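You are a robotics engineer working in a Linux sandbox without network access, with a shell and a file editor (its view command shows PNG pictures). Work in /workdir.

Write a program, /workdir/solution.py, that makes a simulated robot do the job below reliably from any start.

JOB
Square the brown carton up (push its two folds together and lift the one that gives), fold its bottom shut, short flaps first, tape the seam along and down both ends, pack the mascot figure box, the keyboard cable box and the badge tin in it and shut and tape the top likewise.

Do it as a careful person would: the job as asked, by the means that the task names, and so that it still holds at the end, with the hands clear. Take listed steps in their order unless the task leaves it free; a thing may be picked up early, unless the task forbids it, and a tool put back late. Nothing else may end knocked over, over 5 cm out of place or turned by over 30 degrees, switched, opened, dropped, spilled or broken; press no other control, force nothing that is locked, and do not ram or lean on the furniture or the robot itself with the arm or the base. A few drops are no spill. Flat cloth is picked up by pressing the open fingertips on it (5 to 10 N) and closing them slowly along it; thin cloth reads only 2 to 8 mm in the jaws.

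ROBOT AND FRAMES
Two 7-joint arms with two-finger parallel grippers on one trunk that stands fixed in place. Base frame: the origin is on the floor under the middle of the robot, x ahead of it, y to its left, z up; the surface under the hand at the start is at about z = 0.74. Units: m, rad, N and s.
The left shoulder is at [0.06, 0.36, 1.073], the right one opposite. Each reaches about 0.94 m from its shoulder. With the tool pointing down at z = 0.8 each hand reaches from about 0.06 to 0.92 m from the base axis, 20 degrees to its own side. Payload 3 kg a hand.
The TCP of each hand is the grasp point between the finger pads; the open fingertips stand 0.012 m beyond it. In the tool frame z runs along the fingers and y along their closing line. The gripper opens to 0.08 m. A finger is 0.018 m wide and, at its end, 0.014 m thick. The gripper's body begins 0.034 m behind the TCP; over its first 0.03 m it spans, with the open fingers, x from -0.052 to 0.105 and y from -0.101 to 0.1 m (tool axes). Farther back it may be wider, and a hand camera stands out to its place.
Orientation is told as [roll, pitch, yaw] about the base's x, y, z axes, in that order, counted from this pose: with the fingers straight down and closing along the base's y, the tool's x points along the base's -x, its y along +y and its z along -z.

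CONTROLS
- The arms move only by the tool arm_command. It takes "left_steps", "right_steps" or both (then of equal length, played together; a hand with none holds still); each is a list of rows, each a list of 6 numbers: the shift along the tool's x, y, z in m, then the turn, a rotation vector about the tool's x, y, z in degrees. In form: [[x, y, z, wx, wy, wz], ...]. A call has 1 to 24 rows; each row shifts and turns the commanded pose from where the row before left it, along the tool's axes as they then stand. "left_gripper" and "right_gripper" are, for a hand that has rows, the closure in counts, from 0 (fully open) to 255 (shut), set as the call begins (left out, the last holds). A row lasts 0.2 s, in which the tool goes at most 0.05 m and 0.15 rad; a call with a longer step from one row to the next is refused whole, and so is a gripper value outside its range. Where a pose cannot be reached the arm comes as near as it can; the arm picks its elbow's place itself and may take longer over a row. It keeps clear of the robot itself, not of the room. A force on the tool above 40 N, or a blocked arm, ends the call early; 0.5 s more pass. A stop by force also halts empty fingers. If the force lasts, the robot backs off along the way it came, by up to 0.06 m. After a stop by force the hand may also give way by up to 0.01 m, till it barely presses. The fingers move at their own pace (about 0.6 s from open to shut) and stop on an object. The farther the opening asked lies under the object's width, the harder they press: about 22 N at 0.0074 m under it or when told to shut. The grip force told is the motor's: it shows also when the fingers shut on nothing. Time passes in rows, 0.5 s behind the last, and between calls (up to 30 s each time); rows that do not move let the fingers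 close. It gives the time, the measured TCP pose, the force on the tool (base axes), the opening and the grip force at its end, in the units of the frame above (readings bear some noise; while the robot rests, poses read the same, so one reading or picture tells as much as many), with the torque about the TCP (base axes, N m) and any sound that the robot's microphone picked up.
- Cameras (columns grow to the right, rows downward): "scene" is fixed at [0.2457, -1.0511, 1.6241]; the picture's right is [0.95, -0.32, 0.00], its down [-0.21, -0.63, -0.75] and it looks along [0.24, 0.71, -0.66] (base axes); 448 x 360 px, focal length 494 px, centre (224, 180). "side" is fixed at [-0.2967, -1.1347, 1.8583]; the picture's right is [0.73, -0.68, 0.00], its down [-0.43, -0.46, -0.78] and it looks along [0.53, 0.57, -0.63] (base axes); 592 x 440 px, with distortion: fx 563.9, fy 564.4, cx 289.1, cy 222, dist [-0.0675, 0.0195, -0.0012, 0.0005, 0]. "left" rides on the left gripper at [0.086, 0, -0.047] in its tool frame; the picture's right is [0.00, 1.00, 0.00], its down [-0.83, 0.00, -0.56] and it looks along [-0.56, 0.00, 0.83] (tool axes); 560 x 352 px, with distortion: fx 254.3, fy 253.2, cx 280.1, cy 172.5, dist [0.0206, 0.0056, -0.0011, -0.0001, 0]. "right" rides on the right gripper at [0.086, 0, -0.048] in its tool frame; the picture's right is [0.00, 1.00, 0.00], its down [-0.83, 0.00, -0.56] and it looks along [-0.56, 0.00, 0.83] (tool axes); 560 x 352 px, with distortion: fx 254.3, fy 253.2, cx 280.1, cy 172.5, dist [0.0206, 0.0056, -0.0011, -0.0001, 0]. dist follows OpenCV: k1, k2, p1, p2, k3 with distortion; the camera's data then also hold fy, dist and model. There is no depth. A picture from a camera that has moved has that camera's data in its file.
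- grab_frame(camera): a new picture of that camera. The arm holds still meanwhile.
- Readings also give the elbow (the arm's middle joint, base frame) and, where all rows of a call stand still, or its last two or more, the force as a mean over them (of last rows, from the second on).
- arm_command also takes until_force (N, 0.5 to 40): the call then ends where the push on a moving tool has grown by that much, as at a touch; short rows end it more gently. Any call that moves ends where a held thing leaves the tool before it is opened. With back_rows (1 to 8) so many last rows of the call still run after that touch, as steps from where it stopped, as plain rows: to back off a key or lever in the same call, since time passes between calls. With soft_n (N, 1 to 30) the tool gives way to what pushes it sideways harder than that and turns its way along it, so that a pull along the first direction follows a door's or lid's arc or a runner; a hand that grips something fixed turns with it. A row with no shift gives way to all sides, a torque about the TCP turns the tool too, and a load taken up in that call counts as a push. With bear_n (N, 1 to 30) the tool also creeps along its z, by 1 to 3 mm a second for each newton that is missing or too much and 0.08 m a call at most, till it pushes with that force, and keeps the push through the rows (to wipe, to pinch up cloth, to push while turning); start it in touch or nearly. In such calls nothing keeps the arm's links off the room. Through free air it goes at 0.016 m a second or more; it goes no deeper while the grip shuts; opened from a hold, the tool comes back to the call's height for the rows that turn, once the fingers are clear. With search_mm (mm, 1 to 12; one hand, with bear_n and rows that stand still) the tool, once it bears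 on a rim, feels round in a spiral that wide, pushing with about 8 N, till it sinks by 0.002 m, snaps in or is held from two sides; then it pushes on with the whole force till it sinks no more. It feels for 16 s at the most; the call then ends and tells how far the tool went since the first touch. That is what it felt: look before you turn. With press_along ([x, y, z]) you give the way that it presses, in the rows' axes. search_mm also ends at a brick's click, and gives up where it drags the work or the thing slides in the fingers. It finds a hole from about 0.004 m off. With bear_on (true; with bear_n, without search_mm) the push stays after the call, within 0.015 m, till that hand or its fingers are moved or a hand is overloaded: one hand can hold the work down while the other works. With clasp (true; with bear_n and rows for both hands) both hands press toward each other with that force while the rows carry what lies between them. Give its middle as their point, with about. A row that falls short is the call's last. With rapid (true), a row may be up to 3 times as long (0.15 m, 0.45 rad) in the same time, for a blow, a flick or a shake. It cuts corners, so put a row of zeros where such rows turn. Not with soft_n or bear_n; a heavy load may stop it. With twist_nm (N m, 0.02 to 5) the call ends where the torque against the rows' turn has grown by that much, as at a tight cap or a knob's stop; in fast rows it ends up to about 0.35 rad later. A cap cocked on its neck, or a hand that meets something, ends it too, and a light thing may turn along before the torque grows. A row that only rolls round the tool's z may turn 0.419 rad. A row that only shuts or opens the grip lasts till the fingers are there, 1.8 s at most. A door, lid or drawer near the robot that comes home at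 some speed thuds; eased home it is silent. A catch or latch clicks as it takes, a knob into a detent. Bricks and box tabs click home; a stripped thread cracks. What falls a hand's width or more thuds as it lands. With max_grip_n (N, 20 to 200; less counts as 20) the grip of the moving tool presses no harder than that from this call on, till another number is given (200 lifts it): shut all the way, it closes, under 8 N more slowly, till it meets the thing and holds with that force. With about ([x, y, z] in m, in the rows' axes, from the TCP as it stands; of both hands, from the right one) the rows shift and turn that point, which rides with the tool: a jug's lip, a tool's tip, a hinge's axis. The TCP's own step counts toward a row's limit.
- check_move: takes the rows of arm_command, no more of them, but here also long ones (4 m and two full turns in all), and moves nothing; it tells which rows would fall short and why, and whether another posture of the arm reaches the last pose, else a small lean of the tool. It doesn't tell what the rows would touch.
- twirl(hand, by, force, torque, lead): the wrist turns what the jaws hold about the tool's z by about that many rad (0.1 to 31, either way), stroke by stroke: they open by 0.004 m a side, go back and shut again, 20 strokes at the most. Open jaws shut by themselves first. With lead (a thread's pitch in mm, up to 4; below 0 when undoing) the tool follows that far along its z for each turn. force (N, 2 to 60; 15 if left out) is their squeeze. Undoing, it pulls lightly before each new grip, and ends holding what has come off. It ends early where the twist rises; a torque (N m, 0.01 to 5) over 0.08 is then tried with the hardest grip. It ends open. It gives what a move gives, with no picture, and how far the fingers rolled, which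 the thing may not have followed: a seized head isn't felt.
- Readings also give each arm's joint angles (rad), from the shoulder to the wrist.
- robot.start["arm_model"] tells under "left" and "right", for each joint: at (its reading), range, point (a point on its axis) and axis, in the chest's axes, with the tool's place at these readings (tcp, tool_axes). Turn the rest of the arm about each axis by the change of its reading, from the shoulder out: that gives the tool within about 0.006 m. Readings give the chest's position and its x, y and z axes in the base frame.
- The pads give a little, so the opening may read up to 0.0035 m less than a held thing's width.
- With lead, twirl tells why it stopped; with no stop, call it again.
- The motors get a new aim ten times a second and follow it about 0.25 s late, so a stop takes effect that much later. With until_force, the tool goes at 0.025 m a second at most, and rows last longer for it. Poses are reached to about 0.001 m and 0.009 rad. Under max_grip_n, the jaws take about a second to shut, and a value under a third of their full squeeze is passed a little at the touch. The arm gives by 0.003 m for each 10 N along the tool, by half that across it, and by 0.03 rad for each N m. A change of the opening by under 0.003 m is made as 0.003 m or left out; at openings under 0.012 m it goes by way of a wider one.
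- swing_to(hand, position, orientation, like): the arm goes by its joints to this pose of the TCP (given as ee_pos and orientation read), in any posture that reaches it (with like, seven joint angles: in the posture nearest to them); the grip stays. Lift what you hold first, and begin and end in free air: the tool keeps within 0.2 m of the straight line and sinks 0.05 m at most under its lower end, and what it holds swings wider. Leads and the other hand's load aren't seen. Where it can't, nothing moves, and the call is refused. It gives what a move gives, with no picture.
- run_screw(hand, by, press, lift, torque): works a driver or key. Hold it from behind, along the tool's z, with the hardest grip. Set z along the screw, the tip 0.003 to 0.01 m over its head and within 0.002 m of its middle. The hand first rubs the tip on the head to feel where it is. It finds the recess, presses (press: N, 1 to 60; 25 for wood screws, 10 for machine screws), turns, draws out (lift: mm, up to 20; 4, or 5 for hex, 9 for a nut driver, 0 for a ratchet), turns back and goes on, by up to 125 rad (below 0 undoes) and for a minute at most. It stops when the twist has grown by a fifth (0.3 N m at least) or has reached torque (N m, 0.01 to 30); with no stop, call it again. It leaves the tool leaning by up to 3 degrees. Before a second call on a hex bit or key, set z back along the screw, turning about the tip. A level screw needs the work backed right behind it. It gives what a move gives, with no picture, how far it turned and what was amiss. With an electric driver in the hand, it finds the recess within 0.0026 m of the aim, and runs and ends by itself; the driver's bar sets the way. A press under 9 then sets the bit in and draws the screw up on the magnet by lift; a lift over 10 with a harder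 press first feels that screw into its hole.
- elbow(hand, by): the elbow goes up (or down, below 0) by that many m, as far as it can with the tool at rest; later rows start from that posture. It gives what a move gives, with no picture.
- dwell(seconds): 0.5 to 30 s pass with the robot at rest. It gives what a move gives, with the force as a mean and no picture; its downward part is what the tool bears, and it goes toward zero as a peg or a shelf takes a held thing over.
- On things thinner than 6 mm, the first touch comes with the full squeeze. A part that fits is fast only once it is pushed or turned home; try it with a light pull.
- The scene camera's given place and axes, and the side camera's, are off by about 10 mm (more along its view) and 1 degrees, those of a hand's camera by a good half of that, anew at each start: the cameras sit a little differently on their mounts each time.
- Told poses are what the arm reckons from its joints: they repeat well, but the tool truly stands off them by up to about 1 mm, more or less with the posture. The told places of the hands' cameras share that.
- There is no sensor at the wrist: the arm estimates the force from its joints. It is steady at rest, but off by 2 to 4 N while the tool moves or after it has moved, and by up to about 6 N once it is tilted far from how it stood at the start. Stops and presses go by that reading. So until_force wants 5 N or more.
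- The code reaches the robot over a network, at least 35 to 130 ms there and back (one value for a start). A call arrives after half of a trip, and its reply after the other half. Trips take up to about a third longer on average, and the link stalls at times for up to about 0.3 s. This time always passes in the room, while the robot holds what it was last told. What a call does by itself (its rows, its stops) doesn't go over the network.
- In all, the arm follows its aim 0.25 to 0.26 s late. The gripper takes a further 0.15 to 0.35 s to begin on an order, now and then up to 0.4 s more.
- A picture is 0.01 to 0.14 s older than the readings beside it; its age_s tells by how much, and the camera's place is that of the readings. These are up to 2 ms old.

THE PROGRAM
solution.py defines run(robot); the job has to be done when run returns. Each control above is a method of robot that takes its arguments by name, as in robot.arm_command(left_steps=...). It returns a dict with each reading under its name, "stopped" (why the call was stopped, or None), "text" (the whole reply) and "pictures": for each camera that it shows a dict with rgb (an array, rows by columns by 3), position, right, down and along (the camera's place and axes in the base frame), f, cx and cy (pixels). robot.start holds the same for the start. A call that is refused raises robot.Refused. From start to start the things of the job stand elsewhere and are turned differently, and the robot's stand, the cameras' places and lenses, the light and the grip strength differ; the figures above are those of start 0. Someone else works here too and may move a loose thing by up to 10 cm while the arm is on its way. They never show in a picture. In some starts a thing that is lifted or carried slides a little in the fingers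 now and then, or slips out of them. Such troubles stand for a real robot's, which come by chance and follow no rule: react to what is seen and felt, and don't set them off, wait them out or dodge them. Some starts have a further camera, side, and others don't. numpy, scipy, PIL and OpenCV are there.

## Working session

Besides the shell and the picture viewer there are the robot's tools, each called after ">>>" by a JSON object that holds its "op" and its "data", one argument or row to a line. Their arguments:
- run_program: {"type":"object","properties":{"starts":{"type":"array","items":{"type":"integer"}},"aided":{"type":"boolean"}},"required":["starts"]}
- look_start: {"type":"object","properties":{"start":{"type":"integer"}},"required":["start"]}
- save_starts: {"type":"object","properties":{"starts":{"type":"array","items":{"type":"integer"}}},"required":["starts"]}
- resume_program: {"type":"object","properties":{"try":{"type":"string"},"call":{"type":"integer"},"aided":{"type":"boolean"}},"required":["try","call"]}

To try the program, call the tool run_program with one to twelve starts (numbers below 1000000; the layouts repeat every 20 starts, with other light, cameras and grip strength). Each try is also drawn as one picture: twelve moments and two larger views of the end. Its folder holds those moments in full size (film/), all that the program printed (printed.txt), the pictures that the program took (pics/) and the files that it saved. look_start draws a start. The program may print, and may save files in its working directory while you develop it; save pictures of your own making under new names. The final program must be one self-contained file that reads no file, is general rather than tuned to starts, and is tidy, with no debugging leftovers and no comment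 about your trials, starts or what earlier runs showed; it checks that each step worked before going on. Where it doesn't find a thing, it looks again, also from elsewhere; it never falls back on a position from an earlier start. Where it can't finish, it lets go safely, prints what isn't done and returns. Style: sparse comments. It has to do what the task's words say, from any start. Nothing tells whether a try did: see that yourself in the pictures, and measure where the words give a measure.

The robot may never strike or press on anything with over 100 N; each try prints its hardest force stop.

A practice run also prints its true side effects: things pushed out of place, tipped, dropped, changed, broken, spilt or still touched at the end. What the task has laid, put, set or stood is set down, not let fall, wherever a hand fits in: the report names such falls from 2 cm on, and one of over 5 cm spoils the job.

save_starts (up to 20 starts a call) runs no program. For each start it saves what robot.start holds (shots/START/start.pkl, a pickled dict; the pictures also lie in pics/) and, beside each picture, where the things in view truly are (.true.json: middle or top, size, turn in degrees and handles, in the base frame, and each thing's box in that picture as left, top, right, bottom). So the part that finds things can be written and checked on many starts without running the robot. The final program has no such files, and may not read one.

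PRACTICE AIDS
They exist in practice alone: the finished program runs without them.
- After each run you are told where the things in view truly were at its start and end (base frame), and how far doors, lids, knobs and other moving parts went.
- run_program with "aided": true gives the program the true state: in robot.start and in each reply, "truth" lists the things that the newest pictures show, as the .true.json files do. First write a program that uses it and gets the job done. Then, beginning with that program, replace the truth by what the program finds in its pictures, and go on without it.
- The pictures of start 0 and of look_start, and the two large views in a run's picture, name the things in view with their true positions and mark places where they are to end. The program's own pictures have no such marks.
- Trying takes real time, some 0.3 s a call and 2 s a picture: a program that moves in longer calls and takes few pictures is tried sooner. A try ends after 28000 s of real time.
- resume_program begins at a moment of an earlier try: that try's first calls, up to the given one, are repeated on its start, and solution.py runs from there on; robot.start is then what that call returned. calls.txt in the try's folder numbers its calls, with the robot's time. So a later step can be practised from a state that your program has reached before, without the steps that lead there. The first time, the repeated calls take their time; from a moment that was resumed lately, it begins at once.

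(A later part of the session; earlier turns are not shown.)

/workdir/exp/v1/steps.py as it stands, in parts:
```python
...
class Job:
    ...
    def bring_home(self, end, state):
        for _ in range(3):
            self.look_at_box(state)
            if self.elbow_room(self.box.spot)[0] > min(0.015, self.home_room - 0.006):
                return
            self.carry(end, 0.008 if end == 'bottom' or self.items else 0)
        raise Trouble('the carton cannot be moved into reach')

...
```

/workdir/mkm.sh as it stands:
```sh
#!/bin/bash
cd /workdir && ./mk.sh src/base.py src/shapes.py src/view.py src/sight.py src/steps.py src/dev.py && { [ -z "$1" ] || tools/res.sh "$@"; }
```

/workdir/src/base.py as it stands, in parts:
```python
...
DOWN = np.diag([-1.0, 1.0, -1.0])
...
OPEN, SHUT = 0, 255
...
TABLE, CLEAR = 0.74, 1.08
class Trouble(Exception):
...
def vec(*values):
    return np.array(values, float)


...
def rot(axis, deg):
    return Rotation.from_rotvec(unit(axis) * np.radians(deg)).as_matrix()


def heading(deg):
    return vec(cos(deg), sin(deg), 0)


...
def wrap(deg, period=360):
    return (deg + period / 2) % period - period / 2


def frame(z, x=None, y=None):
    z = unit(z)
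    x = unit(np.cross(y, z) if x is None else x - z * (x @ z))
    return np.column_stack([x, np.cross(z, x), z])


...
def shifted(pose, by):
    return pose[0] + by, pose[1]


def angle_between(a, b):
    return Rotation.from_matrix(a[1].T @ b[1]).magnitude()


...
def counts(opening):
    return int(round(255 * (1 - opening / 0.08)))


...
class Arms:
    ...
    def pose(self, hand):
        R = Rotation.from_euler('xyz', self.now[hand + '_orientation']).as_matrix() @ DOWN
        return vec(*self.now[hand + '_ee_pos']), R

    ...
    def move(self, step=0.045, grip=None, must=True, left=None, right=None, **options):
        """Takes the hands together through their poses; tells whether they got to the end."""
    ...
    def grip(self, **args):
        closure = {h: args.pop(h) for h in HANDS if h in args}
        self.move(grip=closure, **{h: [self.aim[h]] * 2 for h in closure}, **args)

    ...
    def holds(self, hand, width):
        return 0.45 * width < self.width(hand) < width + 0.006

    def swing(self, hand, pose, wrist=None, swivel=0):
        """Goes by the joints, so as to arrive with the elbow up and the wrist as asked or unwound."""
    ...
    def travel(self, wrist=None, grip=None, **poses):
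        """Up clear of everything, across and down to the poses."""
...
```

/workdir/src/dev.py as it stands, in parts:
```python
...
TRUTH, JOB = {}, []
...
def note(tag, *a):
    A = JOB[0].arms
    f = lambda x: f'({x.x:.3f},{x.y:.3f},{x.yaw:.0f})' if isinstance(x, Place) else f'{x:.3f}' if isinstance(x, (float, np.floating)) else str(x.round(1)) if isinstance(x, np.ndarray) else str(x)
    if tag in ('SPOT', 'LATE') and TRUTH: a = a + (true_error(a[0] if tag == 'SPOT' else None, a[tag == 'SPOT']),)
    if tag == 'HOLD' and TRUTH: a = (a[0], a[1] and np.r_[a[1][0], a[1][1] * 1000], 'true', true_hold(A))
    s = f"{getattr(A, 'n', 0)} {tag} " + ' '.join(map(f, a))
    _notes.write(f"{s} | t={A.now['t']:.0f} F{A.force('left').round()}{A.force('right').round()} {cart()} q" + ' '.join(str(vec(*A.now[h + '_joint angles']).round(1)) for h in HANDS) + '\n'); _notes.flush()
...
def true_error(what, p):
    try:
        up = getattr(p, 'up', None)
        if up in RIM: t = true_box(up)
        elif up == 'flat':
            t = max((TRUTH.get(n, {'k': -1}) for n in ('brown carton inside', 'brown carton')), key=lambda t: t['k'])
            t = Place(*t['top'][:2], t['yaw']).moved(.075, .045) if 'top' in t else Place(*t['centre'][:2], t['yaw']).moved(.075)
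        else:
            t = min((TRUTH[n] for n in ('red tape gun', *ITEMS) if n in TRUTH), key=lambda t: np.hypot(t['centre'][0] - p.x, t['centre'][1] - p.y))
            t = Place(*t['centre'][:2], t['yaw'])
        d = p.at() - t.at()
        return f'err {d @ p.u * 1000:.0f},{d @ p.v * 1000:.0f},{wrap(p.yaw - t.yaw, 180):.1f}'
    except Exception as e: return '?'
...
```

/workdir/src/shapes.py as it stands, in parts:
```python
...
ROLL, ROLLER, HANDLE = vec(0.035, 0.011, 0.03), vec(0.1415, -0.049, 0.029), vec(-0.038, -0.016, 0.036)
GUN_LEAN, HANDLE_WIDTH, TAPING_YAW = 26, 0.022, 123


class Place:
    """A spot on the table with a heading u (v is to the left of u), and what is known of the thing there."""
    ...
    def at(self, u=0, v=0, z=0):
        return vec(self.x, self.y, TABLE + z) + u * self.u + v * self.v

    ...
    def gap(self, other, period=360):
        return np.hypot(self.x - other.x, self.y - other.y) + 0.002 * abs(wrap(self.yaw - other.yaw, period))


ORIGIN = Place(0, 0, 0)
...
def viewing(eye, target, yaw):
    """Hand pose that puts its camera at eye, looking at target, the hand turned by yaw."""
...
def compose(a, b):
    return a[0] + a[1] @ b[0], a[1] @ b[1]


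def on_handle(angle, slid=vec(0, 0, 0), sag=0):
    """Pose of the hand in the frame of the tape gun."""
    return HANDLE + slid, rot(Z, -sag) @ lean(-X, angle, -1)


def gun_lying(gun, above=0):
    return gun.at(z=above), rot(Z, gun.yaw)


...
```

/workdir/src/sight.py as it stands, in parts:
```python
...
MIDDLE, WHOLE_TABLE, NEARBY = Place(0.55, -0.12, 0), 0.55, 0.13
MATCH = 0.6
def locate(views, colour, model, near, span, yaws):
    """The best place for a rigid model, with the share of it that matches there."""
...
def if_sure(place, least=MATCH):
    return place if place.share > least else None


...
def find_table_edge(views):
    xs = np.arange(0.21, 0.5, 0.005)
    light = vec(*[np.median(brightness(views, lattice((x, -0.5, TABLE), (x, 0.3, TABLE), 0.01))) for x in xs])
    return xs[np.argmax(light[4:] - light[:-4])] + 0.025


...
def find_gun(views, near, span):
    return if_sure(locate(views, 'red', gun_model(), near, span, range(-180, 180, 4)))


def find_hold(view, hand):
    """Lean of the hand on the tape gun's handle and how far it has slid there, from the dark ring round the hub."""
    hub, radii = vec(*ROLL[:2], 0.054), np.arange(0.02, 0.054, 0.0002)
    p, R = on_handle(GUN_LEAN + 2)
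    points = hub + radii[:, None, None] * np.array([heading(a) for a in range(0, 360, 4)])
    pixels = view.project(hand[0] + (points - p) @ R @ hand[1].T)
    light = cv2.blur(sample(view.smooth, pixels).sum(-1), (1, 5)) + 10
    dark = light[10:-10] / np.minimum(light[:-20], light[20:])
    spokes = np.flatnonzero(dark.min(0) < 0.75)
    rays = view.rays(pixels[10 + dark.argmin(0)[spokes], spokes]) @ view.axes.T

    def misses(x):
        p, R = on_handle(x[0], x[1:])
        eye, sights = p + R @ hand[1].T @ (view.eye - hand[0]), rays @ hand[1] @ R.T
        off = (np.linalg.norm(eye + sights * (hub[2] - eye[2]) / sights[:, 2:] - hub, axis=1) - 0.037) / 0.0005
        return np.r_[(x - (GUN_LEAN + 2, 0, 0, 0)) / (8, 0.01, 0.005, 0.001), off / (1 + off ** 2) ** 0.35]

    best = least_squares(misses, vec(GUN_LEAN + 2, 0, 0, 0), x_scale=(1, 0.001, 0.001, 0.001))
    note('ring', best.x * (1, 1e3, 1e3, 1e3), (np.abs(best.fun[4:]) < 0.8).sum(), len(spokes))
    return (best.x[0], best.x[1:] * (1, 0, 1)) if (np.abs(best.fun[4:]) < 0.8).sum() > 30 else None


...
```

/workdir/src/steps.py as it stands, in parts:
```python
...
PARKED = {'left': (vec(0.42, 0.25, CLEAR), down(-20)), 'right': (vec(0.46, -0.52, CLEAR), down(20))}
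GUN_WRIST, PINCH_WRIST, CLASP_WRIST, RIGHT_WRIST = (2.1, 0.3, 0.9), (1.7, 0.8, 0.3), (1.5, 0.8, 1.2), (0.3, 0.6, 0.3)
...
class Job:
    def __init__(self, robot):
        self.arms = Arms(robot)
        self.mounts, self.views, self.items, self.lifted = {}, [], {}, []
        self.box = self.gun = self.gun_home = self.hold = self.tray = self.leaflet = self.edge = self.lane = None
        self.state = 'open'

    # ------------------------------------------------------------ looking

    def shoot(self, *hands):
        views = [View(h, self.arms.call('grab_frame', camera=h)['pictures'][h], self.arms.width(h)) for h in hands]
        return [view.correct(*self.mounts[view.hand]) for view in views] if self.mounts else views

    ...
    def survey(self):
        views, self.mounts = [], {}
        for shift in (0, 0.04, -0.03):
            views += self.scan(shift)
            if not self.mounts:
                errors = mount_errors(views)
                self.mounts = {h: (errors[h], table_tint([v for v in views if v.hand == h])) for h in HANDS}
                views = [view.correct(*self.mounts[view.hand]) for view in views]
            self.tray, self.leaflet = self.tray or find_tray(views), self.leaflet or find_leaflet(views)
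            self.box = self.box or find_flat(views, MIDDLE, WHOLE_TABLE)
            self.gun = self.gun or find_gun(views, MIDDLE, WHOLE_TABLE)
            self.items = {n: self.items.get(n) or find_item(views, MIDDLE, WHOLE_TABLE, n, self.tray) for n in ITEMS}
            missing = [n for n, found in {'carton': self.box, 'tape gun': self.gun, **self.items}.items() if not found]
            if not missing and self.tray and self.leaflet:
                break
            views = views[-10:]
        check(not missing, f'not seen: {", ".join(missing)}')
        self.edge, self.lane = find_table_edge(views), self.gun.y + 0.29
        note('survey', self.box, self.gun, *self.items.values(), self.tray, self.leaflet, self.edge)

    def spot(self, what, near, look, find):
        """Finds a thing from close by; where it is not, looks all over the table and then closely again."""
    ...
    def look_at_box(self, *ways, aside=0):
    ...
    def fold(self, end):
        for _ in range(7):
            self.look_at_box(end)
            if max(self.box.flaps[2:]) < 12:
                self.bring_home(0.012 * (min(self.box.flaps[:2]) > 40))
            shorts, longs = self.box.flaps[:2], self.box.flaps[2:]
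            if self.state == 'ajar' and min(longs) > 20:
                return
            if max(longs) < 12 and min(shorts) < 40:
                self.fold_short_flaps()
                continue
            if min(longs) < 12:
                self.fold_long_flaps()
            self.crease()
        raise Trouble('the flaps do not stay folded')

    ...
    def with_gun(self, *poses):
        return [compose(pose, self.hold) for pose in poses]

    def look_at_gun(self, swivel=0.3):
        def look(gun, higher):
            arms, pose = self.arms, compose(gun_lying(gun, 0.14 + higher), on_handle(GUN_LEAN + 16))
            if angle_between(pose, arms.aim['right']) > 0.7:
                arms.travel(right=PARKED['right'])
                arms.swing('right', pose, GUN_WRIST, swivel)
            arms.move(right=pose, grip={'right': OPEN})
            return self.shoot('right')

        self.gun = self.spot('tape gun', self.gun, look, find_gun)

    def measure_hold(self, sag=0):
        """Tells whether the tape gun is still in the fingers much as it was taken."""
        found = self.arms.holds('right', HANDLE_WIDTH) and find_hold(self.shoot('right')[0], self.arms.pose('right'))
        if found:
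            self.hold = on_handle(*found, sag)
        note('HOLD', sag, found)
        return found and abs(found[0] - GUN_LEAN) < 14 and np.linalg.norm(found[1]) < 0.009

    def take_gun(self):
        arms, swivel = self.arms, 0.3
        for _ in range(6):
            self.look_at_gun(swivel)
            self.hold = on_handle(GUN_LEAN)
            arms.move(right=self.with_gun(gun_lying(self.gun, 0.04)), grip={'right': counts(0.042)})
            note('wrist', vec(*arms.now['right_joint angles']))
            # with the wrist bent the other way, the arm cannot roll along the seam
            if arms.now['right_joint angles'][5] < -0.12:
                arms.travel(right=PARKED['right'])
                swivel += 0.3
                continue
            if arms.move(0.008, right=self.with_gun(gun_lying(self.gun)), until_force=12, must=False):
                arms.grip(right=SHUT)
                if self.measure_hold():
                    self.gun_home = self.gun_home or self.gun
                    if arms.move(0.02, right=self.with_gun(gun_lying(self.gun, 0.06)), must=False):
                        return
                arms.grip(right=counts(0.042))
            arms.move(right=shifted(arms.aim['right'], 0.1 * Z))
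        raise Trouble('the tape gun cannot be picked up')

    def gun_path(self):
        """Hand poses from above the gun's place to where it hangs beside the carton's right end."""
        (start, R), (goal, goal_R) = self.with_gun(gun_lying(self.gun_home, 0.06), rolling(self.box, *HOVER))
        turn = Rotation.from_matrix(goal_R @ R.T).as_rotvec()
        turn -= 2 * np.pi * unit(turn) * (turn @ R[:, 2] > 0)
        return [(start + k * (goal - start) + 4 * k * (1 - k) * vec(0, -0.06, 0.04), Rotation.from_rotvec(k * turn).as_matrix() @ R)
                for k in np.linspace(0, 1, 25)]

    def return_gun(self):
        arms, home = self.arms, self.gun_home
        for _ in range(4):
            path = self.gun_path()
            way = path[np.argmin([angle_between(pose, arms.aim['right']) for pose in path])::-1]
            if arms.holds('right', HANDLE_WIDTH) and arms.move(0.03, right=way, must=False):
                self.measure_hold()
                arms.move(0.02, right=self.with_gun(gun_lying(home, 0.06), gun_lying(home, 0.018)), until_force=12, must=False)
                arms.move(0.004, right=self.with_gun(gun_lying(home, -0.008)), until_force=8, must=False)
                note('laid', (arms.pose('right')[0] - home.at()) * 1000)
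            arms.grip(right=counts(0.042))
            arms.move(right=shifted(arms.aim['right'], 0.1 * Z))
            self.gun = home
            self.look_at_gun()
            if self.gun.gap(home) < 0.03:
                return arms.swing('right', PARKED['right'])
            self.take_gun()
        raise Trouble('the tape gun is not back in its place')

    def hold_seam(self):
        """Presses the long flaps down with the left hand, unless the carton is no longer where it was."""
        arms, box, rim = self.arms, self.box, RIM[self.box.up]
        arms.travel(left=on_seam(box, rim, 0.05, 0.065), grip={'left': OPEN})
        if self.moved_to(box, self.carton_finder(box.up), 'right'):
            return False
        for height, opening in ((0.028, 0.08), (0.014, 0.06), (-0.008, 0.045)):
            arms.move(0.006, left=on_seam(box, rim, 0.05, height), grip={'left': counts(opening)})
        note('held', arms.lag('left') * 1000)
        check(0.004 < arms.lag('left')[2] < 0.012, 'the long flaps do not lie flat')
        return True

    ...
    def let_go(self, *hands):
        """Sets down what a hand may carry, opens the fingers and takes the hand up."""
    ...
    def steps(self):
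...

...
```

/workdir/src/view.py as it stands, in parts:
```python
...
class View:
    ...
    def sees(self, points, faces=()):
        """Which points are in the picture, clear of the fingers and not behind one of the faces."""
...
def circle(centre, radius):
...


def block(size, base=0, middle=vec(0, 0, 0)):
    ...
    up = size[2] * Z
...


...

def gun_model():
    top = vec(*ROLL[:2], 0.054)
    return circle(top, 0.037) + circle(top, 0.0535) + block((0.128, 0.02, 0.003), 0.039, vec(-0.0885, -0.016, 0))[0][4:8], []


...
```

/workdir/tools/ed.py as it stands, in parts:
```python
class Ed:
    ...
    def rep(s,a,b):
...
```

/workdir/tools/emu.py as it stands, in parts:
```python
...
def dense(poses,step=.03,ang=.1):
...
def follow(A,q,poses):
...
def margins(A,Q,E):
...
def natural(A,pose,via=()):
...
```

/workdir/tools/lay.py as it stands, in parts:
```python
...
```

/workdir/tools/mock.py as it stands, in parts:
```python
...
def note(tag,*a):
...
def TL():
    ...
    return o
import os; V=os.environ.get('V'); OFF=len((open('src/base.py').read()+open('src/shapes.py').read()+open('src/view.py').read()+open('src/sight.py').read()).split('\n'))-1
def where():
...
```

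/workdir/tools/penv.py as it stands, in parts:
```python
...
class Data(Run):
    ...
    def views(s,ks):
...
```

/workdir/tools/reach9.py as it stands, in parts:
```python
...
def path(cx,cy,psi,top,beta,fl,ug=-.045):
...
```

View /workdir/v/a.png

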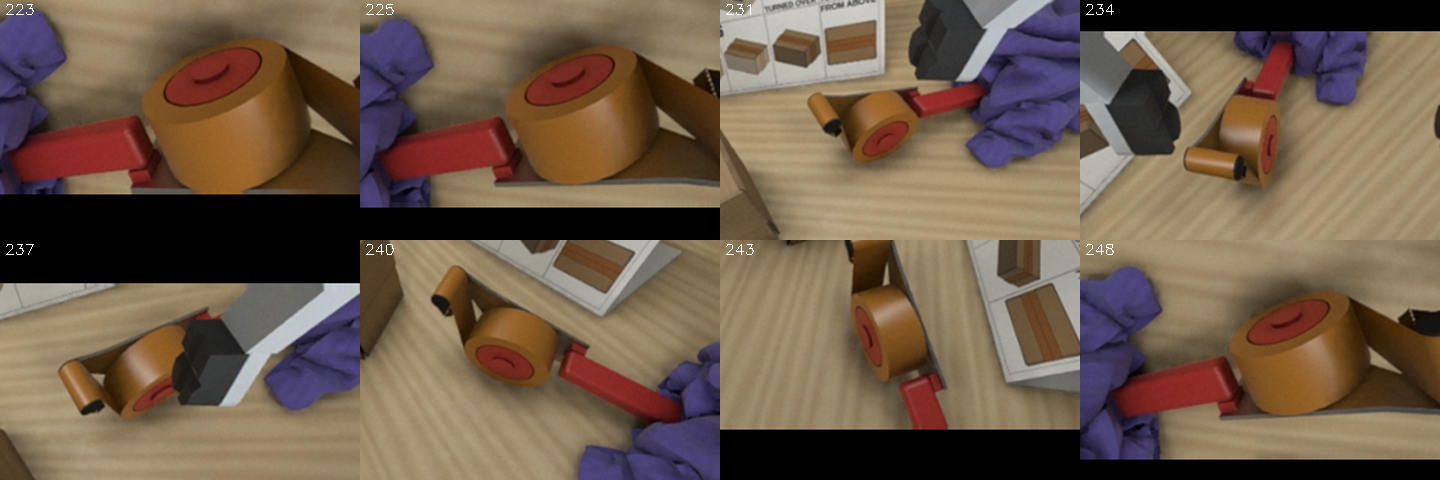

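```bash
cd /workdir; cat tools/ed.py; cat > /tmp/e.py <<'E'
import sys; sys.path.insert(0,'tools')
from ed import Ed
with Ed('src/shapes.py') as e:
    e.rep("GUN_LEAN, HANDLE_WIDTH, TAPING_YAW = 26, 0.022, 123\n", "GUN_LEAN, HANDLE_WIDTH, ROLL_WIDTH, TAPING_YAW = 26, 0.022, 0.055, 123\nON_ROLL = vec(0.035, -0.025, 0.0275), frame(Y, x=-X)\n")
    e.rep('''def gun_lying(gun, above=0):
    return gun.at(z=above), rot(Z, gun.yaw)
''','''def gun_resting(gun, above=0, tipped=0):
    """Pose of the tape gun; tipped by a right angle from where it would lie, it stands on its roll and its tail."""
    edge, K = gun.at(0.0152, 0.0607, above), rot(heading(gun.yaw + 21.7), -tipped)
    return edge + K @ (gun.at(z=above) - edge), K @ rot(Z, gun.yaw)
''')
with Ed('src/view.py') as e:
    e.rep('''def gun_model():
    top = vec(*ROLL[:2], 0.054)
    return circle(top, 0.037) + circle(top, 0.0535) + block((0.128, 0.02, 0.003), 0.039, vec(-0.0885, -0.016, 0))[0][4:8], []
''','''def gun_model(tipped):
    top, (handle, faces) = vec(*ROLL[:2], 0.054), block((0.128, 0.02, 0.028), 0.014, vec(-0.0885, -0.016, 0))
    p, R = gun_resting(ORIGIN, -TABLE, tipped)
    faces = np.array(faces + block((0.085, 0.085, 0.004), 0, top * (1, 1, 0))[1][4:]) @ R.T
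    faces[:, 0] += p
    return p + np.array(circle(top, 0.037) + circle(top, 0.0535) + (handle if tipped else handle[4:8])) @ R.T, faces
''')
with Ed('src/sight.py') as e:
    e.rep('''    return if_sure(locate(views, 'red', gun_model(), near, span, range(-180, 180, 4)))
''','''    """The tape gun lies on its plate, or stands on its roll after a fall."""
    for tipped in (0, 90):
        found = locate(views, 'red', gun_model(tipped), near, span, range(-180, 180, 4))
        hub = compose(gun_resting(found, 0, tipped), (ROLL, DOWN))[0]
        if if_sure(found) and any(view.sees(hub[None])[0] for view in views):
            return Place(*found.spot[0], tipped=tipped)
    return None
''')
E
python3 /tmp/e.py; cat > /tmp/a.py <<'E'
exec(open('tools/penv.py').read())
def show(D,ks,near,span):
    V=D.views(ks); out=[]
    for tipped in (0,90):
        f=locate(V,'red',gun_model(tipped),near,span,range(-180,180,4)); p,R=gun_resting(f,0,tipped)
        out.append(f'{tipped}: {(p+R@vec(0,0,.029))*1000} {f.yaw:.0f} {f.share:.2f}')
    print(ks[0],len(ks),*out,sep=' | ')
D=Data('076_start43'); print(D.truth[223]['red tape gun'])
show(D,[k for k in sorted(D.files) if 230<=k<=244],MIDDLE,WHOLE_TABLE)
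for k in (223,231,234,237,240,243,257,260,263,266): show(D,[k],Place(.65,-.45,0),NEARBY)
show(D,sorted(D.files)[:10],MIDDLE,WHOLE_TABLE)
for s in (25,26,20):
    D=Data(f'077_start{s}'); ks=sorted(D.files)[-10:]; g=D.truth[ks[-1]]['red tape gun']; print(g['centre'],g['yaw'])
    show(D,ks,MIDDLE,WHOLE_TABLE)
    for k in ks[1::2][:3]: show(D,[k],Place(g['centre'][0]-.03,g['centre'][1]+.03,0),NEARBY)
exec(open('tools/emu.py').read()); print(ARM['right'].lo,ARM['right'].hi)
E
time python3 /tmp/a.py
```

```text
class Ed:
    def __init__(s,f): s.f=f; s.s=open(f).read()
    def rep(s,a,b):
        assert a in s.s,a
        s.s=s.s.replace(a,b); return s
    def block(s,a,b,new):
        i=s.s.index(a); j=s.s.index(b,i+1) if b else len(s.s); s.s=s.s[:i]+new+s.s[j:]; return s
    def __enter__(s): return s
    def __exit__(s,t,*a):
        if t is None: open(s.f,'w').write(s.s)
{'name': 'red tape gun', 'centre': [0.679, -0.473, 0.791], 'size': [0.307, 0.125, 0.058], 'yaw': 118.0, 'tilt': 90, 'foot_top_z': [0.682, 0.9], 'handles': [[0.723, -0.556, 0.777]]}
230 | 10 | 0: [ 766.13 -624.37  769.  ] -74 0.52 | 90: [ 679.79 -472.05  790.78] 98 0.64
223 | 1 | 0: [ 756.81 -518.98  769.  ] -169 0.53 | 90: [ 678.71 -460.83  790.78] 96 0.45
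231 | 1 | 0: [ 743.31 -514.83  769.  ] -38 0.66 | 90: [ 680.34 -472.73  790.78] 97 0.80
234 | 1 | 0: [ 703.68 -490.36  769.  ] 101 0.53 | 90: [ 680.05 -473.28  790.78] 97 0.69
237 | 1 | 0: [ 680.49 -564.38  769.  ] -75 0.36 | 90: [ 689.81 -435.4   790.78] 130 0.40
240 | 1 | 0: [ 690.68 -462.91  769.  ] 104 0.52 | 90: [ 680.35 -472.94  790.78] 97 0.82
243 | 1 | 0: [ 733.3  -559.84  769.  ] -55 0.61 | 90: [ 678.82 -472.2   790.78] 97 0.84
257 | 1 | 0: [ 742.44 -578.41  769.  ] -65 0.54 | 90: [ 679.96 -474.14  790.78] 96 0.71
260 | 1 | 0: [ 683.89 -563.71  769.  ] -76 0.37 | 90: [ 692.98 -464.51  790.78] 110 0.52
263 | 1 | 0: [ 691.27 -465.77  769.  ] 103 0.50 | 90: [ 682.74 -472.53  790.78] 96 0.66
266 | 1 | 0: [ 762.53 -562.21  769.  ] -53 0.46 | 90: [ 679.1  -472.26  790.78] 97 0.81
5 | 10 | 0: [ 557.91 -465.62  769.  ] 5 0.89 | 90: [ 558.33 -477.4   790.78] -12 0.49
[0.686, -0.466, 0.769] 123.0
160 | 10 | 0: [ 684.99 -463.18  769.  ] 123 0.79 | 90: [ 694.7  -474.52  790.78] 111 0.48
161 | 1 | 0: [ 770.67 -563.13  769.  ] -58 0.57 | 90: [ 741.57 -466.53  790.78] 147 0.59
164 | 1 | 0: [ 685.29 -463.27  769.  ] 123 0.87 | 90: [ 676.94 -468.3   790.78] 116 0.45
167 | 1 | 0: [ 691.58 -447.32  769.  ] -182 0.64 | 90: [ 775.3  -481.88  790.78] -55 0.40
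[0.695, -0.577, 0.769] 83.0
177 | 10 | 0: [ 694.27 -592.76  769.  ] 82 0.49 | 90: [ 672.05 -647.91  790.78] -140 0.42
178 | 1 | 0: [ 654.81 -548.62  769.  ] -0 0.56 | 90: [ 661.05 -718.01  790.78] -140 0.62
181 | 1 | 0: [ 655.03 -551.96  769.  ] 7 0.68 | 90: [ 672.61 -664.51  790.78] -138 0.59
184 | 1 | 0: [ 666.85 -547.02  769.  ] -0 0.09 | 90: [ 636.07 -476.18  790.78] 1 0.07
[0.574, -0.605, 0.769] 55.0
174 | 10 | 0: [ 576.07 -606.13  769.  ] 56 0.64 | 90: [ 573.72 -597.82  790.78] 48 0.35
175 | 1 | 0: [ 550.66 -577.79  769.  ] -7 0.64 | 90: [ 477.61 -743.66  790.78] -159 0.61
178 | 1 | 0: [ 551.56 -578.68  769.  ] -5 0.77 | 90: [ 510.39 -661.75  790.78] -171 0.49
181 | 1 | 0: [ 586.29 -607.    769.  ] 43 0.47 | 90: [ 594.8  -655.43  790.78] 80 0.46
[-2.86 -1.73 -2.86  0.1  -2.86 -0.58 -3.65] [2.86 1.73 2.86 3.04 2.86 3.12 2.08]
real	0m24.094s
user	0m28.999s
sys	0m0.684s
```

```bash
cd /workdir; cat > /tmp/e.py <<'E'
import sys; sys.path.insert(0,'tools')
from ed import Ed
with Ed('src/sight.py') as e:
    e.block('    """The tape gun lies on its plate', '\n\ndef find_hold', '''    """The tape gun lies on its plate, or stands on its roll after a fall."""
    best = None
    for tipped in (0, 90):
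        gun = locate(views, 'red', gun_model(tipped), near, max(span, 0.3), range(-180, 180, 4))
        p, R = gun_resting(gun, 0, tipped)
        whole = any(view.sees(p + np.array([ROLL, HANDLE - 0.06 * X]) @ R.T).all() for view in views)
        if whole and gun.share > (best.share if best else MATCH if len(views) == 1 else 0.4):
            best = Place(*gun.spot[0], share=gun.share, tipped=tipped)
    return best
''')
with Ed('src/steps.py') as e:
    e.rep("        self.state = 'open'\n\n    # ------------------------------------------------------------ looking", "        self.state, self.gun_out = 'open', False\n\n    # ------------------------------------------------------------ looking")
    e.rep("        self.edge, self.lane = find_table_edge(views), self.gun.y + 0.29\n", "        self.edge, self.lane, self.gun_home = find_table_edge(views), self.gun.y + 0.29, self.gun\n")
    e.block('    def look_at_gun(', '    def measure_hold', '''    def look_at_gun(self):
        """Finds the tape gun, and brings it back to its place if it has left that while in the hand."""
        def look(gun, higher):
            eye = vec(np.clip(gun.x, 0.44, 0.72) - 0.12, gun.y, TABLE + 0.35 + higher)
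            self.arms.travel(right=viewing(eye, gun.at(), 0), grip={'right': OPEN})
            return self.shoot('right')

        for _ in range(5):
            self.gun = gun = self.spot('tape gun', self.gun, look, find_gun)
            if not gun.tipped and not self.gun_out and gun.gap(self.gun_home) > 0.03:
                self.gun_home = gun
            self.gun_out = gun.tipped or gun.gap(self.gun_home) > 0.03
            if not self.gun_out:
                return
            self.fetch_gun()
        raise Trouble('the tape gun is not back in its place')

    def fetch_gun(self):
        """Carries the fallen tape gun to its place; if it stands, takes it by the roll and lays it over there."""
        arms, gun = self.arms, self.gun
        hold, width = (ON_ROLL, ROLL_WIDTH) if gun.tipped else (on_handle(GUN_LEAN), HANDLE_WIDTH)

        def hand(place, above, tipped=gun.tipped):
            return compose(gun_resting(place, above, tipped), hold)

        def come_down(place, height):
            arms.travel(GUN_WRIST if not gun.tipped and abs(wrap(place.yaw)) < 45 else None, right=hand(place, 0.12))
            return (arms.move(0.02, right=hand(place, 0.05), until_force=15, must=False)
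                    and arms.move(0.005, right=hand(place, height), until_force=10, must=False))

        arms.grip(right=counts(width + 0.025))
        if come_down(gun, 0):
            arms.grip(right=SHUT)
            note('fetch', gun.tipped, arms.width('right'))
            if arms.holds('right', width):
                self.gun = self.gun_home
                come_down(self.gun, -0.006)
                note('fetched', (arms.pose('right')[0] - hand(self.gun, 0)[0]) * 1000)
                if gun.tipped:
                    arms.move(0.01, right=[hand(self.gun, 0.002, tipped) for tipped in range(86, 45, -5)])
            arms.grip(right=counts(width + 0.025))
        arms.move(0.02, right=shifted(arms.aim['right'], -0.05 * arms.aim['right'][1][:, 2]))

''')
    e.block('    def take_gun', '    def gun_path', '''    def take_gun(self):
        arms, swivel = self.arms, 0.3
        for _ in range(6):
            self.look_at_gun()
            self.hold = on_handle(GUN_LEAN)
            arms.travel(right=PARKED['right'])
            arms.swing('right', compose(gun_resting(self.gun, 0.14), on_handle(GUN_LEAN + 16)), GUN_WRIST, swivel)
            arms.move(right=self.with_gun(gun_resting(self.gun, 0.04)), grip={'right': counts(0.042)})
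            note('wrist', vec(*arms.now['right_joint angles']))
            # with the wrist bent the other way, the arm cannot roll along the seam
            if arms.now['right_joint angles'][5] < -0.12:
                swivel += 0.3
                continue
            if arms.move(0.008, right=self.with_gun(gun_resting(self.gun)), until_force=12, must=False):
                arms.grip(right=SHUT)
                if self.measure_hold():
                    self.gun_out = True
                    if arms.move(0.02, right=self.with_gun(gun_resting(self.gun, 0.06)), must=False):
                        return
                arms.grip(right=counts(0.042))
        raise Trouble('the tape gun cannot be picked up')

''')
    e.block('    def return_gun', '    def hold_seam', '''    def return_gun(self):
        arms, home, path = self.arms, self.gun_home, self.gun_path()
        way = path[np.argmin([angle_between(pose, arms.aim['right']) for pose in path])::-1]
        if arms.holds('right', HANDLE_WIDTH) and arms.move(0.03, right=way, must=False):
            self.measure_hold()
            arms.move(0.02, right=self.with_gun(gun_resting(home, 0.06), gun_resting(home, 0.018)), until_force=12, must=False)
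            arms.move(0.004, right=self.with_gun(gun_resting(home, -0.008)), until_force=8, must=False)
            note('laid', (arms.pose('right')[0] - home.at()) * 1000)
            arms.grip(right=counts(0.042))
        self.let_go('right')
        self.look_at_gun()
        arms.travel(right=PARKED['right'])

''')
    e.rep("gun_lying(self.gun_home, 0.06), rolling", "gun_resting(self.gun_home, 0.06), rolling")
    e.rep('''        self.look_at_box(end)
        for half_turn''','''        if self.gun_out:
            self.look_at_gun()
        self.look_at_box(end)
        for half_turn''')
E
python3 /tmp/e.py; grep -n "gun_lying" src/*.py tools/mock.py; cat tools/mm.sh; grep -n "gun" tools/mock.py | cut -c1-220
```

```text
#!/bin/bash
# mm.sh starts...: mock on two cores, flags merged (V=0 hides the plans)
cd /workdir; a=(); b=(); i=0; for s in "$@"; do if ((i++%2)); then b+=($s); else a+=($s); fi; done
export OMP_NUM_THREADS=1 OPENBLAS_NUM_THREADS=1
J=0 python3 tools/mock.py ${M:-exp/m2.py} ${a[@]} > /tmp/a 2>&1 & J=1 python3 tools/mock.py ${M:-exp/m2.py} ${b[@]} > /tmp/b 2>&1; wait; cat /tmp/a /tmp/b | cut -c1-300
python3 - <<'P'
import pickle,re
F={}
for j in (0,1):
    for k,v in pickle.load(open(f'/tmp/flags{j}.pkl','rb')).items(): F.setdefault(k,[]).extend(v)
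for k,v in sorted(F.items()):
    w=min(v); print(k,sorted({x[1] for x in v}),f'{w[0]:.3f} S{w[1]}',re.sub(r' +',' ',w[2]).replace('[ ','['))
P
12:    return dict(flat=f,gun=P(T['red tape gun']),tray=P(T['keyboard cable box']),leaf=leaf.moved(0,-.0965),edge=e,**{n:P(T[n],size=sz,base=.006) for n,sz in ITEMS.items()})
17:find_gun=lambda v,n,s: n if s<.3 else TL()['gun']
58:            if not(k in('lay_strip','tape_right_end') and i<3) and (k,nm) not in (('take_gun','handle'),('return_gun','handle')) and not (k=='pick' and nm==list(J.items)[0][:4]) and g[i]<s.gaps.get(k,(1,))[0]: s.gaps[
75:            if h+'_gripper' in a: s.o[h+'_width']=max(.08*(1-a[h+'_gripper']/255),{'take_gun':.022,'pick':.052}.get(k,0))
```

```bash
cd /workdir; cat > /tmp/e.py <<'E'
import sys; sys.path.insert(0,'tools')
from ed import Ed
with Ed('src/steps.py') as e:
    e.rep('''        way = path[np.argmin([angle_between(pose, arms.aim['right']) for pose in path])::-1]
        if arms.holds('right', HANDLE_WIDTH) and arms.move(0.03, right=way, must=False):
''','''        for _ in range(3):
            way = path[np.argmin([angle_between(pose, arms.aim['right']) for pose in path])::-1]
            if not arms.holds('right', HANDLE_WIDTH) or arms.move(0.03, right=way, must=False):
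                break
        if arms.holds('right', HANDLE_WIDTH):
''')
with Ed('tools/mock.py') as e:
    e.rep("find_gun=lambda v,n,s: n if s<.3 else TL()['gun']","find_gun=lambda v,n,s: n if s<.3 else Place(*TL()['gun'].spot[0],tipped=0)")
with Ed('src/dev.py') as e:
    e.rep("        d = p.at() - t.at()\n","        if getattr(p, 'tipped', 0): a, R = gun_resting(p, 0, 90); p = Place(*(a + R @ (0.029 * Z))[:2], p.yaw + 21.7)\n        d = p.at() - t.at()\n")
    e.rep("    if tag == 'HOLD'","    if tag == 'SPOT' and a[0] == 'tape gun' and TRUTH: t = TRUTH['red tape gun']; a = a + (getattr(a[1], 'tipped', ''), getattr(a[1], 'share', ''), 'true', t['centre'], t['yaw'], t['tilt'])\n    if tag == 'HOLD'")
E
python3 /tmp/e.py; cat > exp/drop.py <<'E'
# fault injection: the right hand opens after a random number of free-air rows of carrying the gun
import random, sys
UNTIL = globals().get('UNTIL', 'tapeB'); LEFT = [3]; ROWS = [None]; RND = []; FREE = [False]
_c2, _mv, _mh = Arms.call, Arms.move, Job.measure_hold
def mv(self, step=0.045, *a, **k):
    FREE[0] = step >= 0.02 and sys._getframe(1).f_code.co_name in ('tape_right_end', 'roll', 'lay_strip', 'return_gun') and 'until_force' not in k
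    try: return _mv(self, step, *a, **k)
    finally: FREE[0] = False
def dropping(self, name, **args):
    if name == 'arm_command' and 'right_steps' in args and ROWS[0] is not None and FREE[0] and self.holds('right', HANDLE_WIDTH):
        n = len(args['right_steps'])
        if n >= ROWS[0]:
            args['right_steps'] = args['right_steps'][:max(1, ROWS[0])]; args.pop('left_steps', None); ROWS[0] = None; LEFT[0] -= 1
            _c2(self, name, **args); still = [[0.] * 6]
            _c2(self, name, right_steps=still * 9, right_gripper=counts(.036)); o = dict(_c2(self, name, right_steps=still * 4, right_gripper=255))
            note('DROPPED', self.pose('right')[0] * 1000, self.width('right')); o['stopped'] = 'the held thing left the tool'; return o
        ROWS[0] -= n
    return _c2(self, name, **args)
def mh(self, sag=0):
    if not RND: RND.append(random.Random(int(self.gun.x * 1e7)))
    if sys._getframe(1).f_code.co_name == 'take_gun' and LEFT[0]:
        ROWS[0] = RND[0].choice([RND[0].randint(6, 24), RND[0].randint(24, 38), RND[0].randint(24, 38), RND[0].randint(38, 60)]); note('DROP AT', ROWS[0])
    return _mh(self, sag)
Arms.call, Arms.move, Job.measure_hold = dropping, mv, mh
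E
./mkm.sh; M=/dev/null V=0 tools/mm.sh 0 1 2 6 12 16 2>&1 | tail -20
```

```text
Still running in the background as job /tmp/bash_jobs.1000/be22abafdfa4 (pid 13465).
```

```bash
cat /tmp/a /tmp/b | cut -c1-200 | tail; ps aux | grep mock | head -3; sed -n 10,30p /workdir/tools/mock.py | cut -c1-260
```

```text
agent    13496  0.0  0.0   4320  2644 ?        S    20:16   0:00 grep mock
    T=lay.things(S); e=lay.edge(S); y0=T['purple lead']['centre'][1]-.345; P=lambda t,**k:Place(*t['centre'][:2],t['yaw'],**k)
    t=T['brown carton inside']; l=T.get('carton leaflet'); leaf=P(l) if l else Place(e+.505,y0-.22,-90); f=Place(*t['top'][:2],t['yaw']).moved(.075,.045); f.up='flat'
    return dict(flat=f,gun=P(T['red tape gun']),tray=P(T['keyboard cable box']),leaf=leaf.moved(0,-.0965),edge=e,**{n:P(T[n],size=sz,base=.006) for n,sz in ITEMS.items()})
Job.shoot=lambda s,*h: [None]*0 if not s.mounts else [None]
mount_errors=lambda v: dict(left=0,right=0); table_tint=lambda v: 0
find_tray=lambda v: TL()['tray']; find_leaflet=lambda v: TL()['leaf']; find_table_edge=lambda v: TL()['edge']
find_flat=lambda v,n,s: n if s<.3 else TL()['flat']
find_gun=lambda v,n,s: n if s<.3 else Place(*TL()['gun'].spot[0],tipped=0)
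find_item=lambda v,n,s,name,t: n if s<.3 else TL()[name]
find_carton=lambda v,n,s,ways,st: Place(n.x,n.y,n.yaw,up=n.up,flaps=np.repeat(STATES[st],2))
find_hold=lambda *a: (28,vec(0,0,0)); shows_inside=lambda *a: True; TAPED=[0]
def shows_tape(*a): return TAPED[0]
_ls=Job.lay_strip; _tt=Job.turn_for_taping
def lay_strip(s,d): _ls(s,d); TAPED[0]=1
def turn_for_taping(s,m=0):
    if m or s.state=='ajar': TAPED[0]=0
    _tt(s,m)
Job.lay_strip=lay_strip; Job.turn_for_taping=turn_for_taping
check=lambda c,o: None; Arms.holds=lambda *a: True
_init=Job.__init__
def init(s,r): _init(s,r); JOB.append(s)
```

```bash
cd /workdir; sleep 20; cat /tmp/a /tmp/b | cut -c1-200 | tail; kill -- -$(cat /tmp/bash_jobs.1000/be22abafdfa4/pid) 2>/dev/null; sed -n 31,100p tools/mock.py | cut -c1-200 | tail -45
```

```text
            g=[distance(pts,[o]).min() for o in J.solids()]+[pts[:,2].min()-TABLE+.02]; i=int(np.argmin(g)); k=st[0] if st else '?'
            nm=(['handle','roll','nose','tray','leaf']+[n[:4] for n in J.items]+['table'])[i]
            if not(k in('lay_strip','tape_right_end') and i<3) and (k,nm) not in (('take_gun','handle'),('return_gun','handle')) and not (k=='pick' and nm==list(J.items)[0][:4]) and g[i]<s.gaps.get(k,
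    def arm_command(s,**a):
        s.calls+=1; n=max(len(a.get(h+'_steps',[])) for h in HANDS); QQ={}; k=(stack()+['?'])[0]
        for h in HANDS:
            p=vec(*s.o[h+'_ee_pos']); R=Rotation.from_euler('xyz',s.o[h+'_orientation']).as_matrix()@DOWN; path=[]
            for r in a.get(h+'_steps',[]):
                assert np.linalg.norm(r[:3])<=.05 and np.radians(np.linalg.norm(r[3:]))<=.15
                p=p+R@r[:3]; R=R@Rotation.from_rotvec(r[3:],degrees=True).as_matrix(); s.put(h,p,R); path.append((p,R))
            QQ[h]=s.q[h].repeat(n,0)
            if path:
                Q,_,E=follow(ARM[h],s.q[h],path); m,j=margins(ARM[h],Q,E); QQ[h]=Q[0]; s.q[h]=Q[:,-1]
                if m[0]<s.lim.get(k,(9,))[0]: s.lim[k]=m[0],f'{h[0]}q{j[0]}'
                if m[0]<.12: flag(f'{h[0]} q{j[0]}',m[0],f'{Q[0,0]}->{Q[0,-1]} {p}')
                if m[0]<-.5: s.reset(h,p,R)
                s.o[h+'_joint angles']=list(s.q[h][0])
                g=to_body(ARM[h],Q[0]).min()
                if g<s.near.get(k,(9,))[0]: s.near[k]=g,h[0]+'body'
            if h+'_gripper' in a: s.o[h+'_width']=max(.08*(1-a[h+'_gripper']/255),{'take_gun':.022,'pick':.052}.get(k,0))
        g=between_arms(QQ['left'],QQ['right']).min()
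        if g<s.near.get(k,(9,))[0]: s.near[k]=g,'arms'
        if g<0: flag('arms',g,f"{s.q['left'][0]} {s.q['right'][0]}")
        s.rows+=n; return dict(s.o)
    def reset(s,h,p,R,like=EASY):
        q=ARM[h].postures(p,R)
        if len(q): s.q[h]=q[np.linalg.norm(q-like,axis=1).argmin()][None]; s.o[h+'_joint angles']=list(s.q[h][0])
    def elbow(s,hand,by):
        A=ARM[hand]; q=s.q[hand]; p,R,P=A.fk(q[0]); z0=P[3,2]
        for i in range(60):
            J,_,_,P=jacv(A,q); N=np.linalg.svd(J[0])[2][-1]; d=jacv(A,q+.01*N)[3][0,3]-P[0,3]; sg=np.sign(d[2]*by) if i else (np.sign(d[2]*by) if abs(d[2])>3e-4 else np.sign(d[1]*SIDE[hand]))
            if i and sg*N@last<0 and (by>0): break
            if i and by<0: sg=np.sign(N@last)
            last=sg*N; q=follow(A,q+.04*last,[(p,R)])[0][:,0]
            if abs(P[0,3,2]-z0)>=abs(by): break
        s.q[hand]=q; s.o[hand+'_joint angles']=list(q[0]); return dict(s.o)
    def check_move(s,**a): return {}
    def swing_to(s,hand,position,orientation,like):
        pose=vec(*position),Rotation.from_euler('xyz',orientation).as_matrix()@DOWN; s.put(hand,*pose); q0=s.q[hand]; s.reset(hand,*pose,vec(*like)); s.calls+=4
        Q=q0+np.linspace(0,1,12)[:,None]*(s.q[hand]-q0); tcp=jacv(ARM[hand],Q)[1]; o=s.q['left' if hand=='right' else 'right'].repeat(12,0)
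        dev=np.linalg.norm(tcp-np.linspace(tcp[0],tcp[-1],12),axis=1).max(); sink=min(tcp[0,2],tcp[-1,2])-tcp[:,2].min(); g=between_arms(*((Q,o) if hand=='left' else (o,Q))).min()
        if np.linalg.norm(tcp[-1]-pose[0])>.01: dev=9
        if dev>.18 or sink>.045 or g<0: flag('swing '+hand[0],-max(dev-.18,sink-.045,-g),f'dev{dev:.2f} sink{sink:.2f} gap{g:.2f} {q0[0]}->{s.q[hand][0]}')
        if os.environ.get('W') and os.environ['W'] in where(): print(S,where(),hand,s.q[hand][0])
        return dict(s.o)
```

```bash
cd /workdir; ./mkm.sh; cat exp/drop.py >> solution.py; python3 -c "
import ast;ast.parse(open('solution.py').read())"; cat > /tmp/a.py <<'E'
exec(open('tools/emu.py').read())
A=ARM['right']
for x,y,yaw in ((.68,-.46,97),(.65,-.45,85),(.72,-.5,103),(.43,-.53,8),(.62,-.41,13),(.48,-.36,15)):
    g=Place(x,y,yaw); P=[compose(gun_resting(g,a,t),ON_ROLL) for a,t in ((.25,90),(0,90),(0,46))]
    q=natural(A,P[0]); Q,_,E=follow(A,q,dense(P[:3 if yaw<50 else 2])); print(x,y,yaw,P[1][0],margins(A,Q,E),Q[0,-1])
for x,y in ((.43,-.53),(.62,-.41),(.72,-.6)):
    p=viewing(vec(np.clip(x,.44,.72)-.12,y,TABLE+.35),vec(x,y,TABLE),0); print(p[0],natural(A,p))
E
python3 /tmp/a.py
```

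```text
0.68 -0.46 97 [ 0.6  -0.48  0.83] (array([1.02]), array([7])) [-0.19  0.52 -0.09  1.98  0.39  0.95 -2.63]
0.65 -0.45 85 [ 0.57 -0.45  0.83] (array([1.13]), array([7])) [-0.11  0.42 -0.14  2.17  0.53  0.83 -2.52]
0.72 -0.5 103 [ 0.64 -0.53  0.83] (array([0.91]), array([4])) [-0.29  0.67 -0.05  1.72  0.28  1.09 -2.68]
0.43 -0.53 8 [ 0.41 -0.45  0.83] (array([0.16]), array([4])) [ 1.67 -0.56 -2.32  2.36  0.32  0.94 -1.25]
0.62 -0.41 13 [ 0.59 -0.33  0.83] (array([0.72]), array([6])) [-0.27  0.65  0.01  1.87  0.86  1.16 -1.29]
0.48 -0.36 15 [ 0.45 -0.28  0.83] (array([0.4]), array([4])) [ 0.54  0.49 -0.75  2.35  1.21  1.28 -1.6 ]
[ 0.39 -0.53  1.02] [[-0.21 -0.32 -0.21  2.51 -0.19  1.23 -0.31]]
[ 0.57 -0.41  1.02] [[-0.05  0.1  -0.04  2.03 -0.02  1.28 -0.08]]
[ 0.67 -0.6   1.02] [[-0.23  0.55 -0.16  1.39 -0.02  1.46 -0.37]]
```

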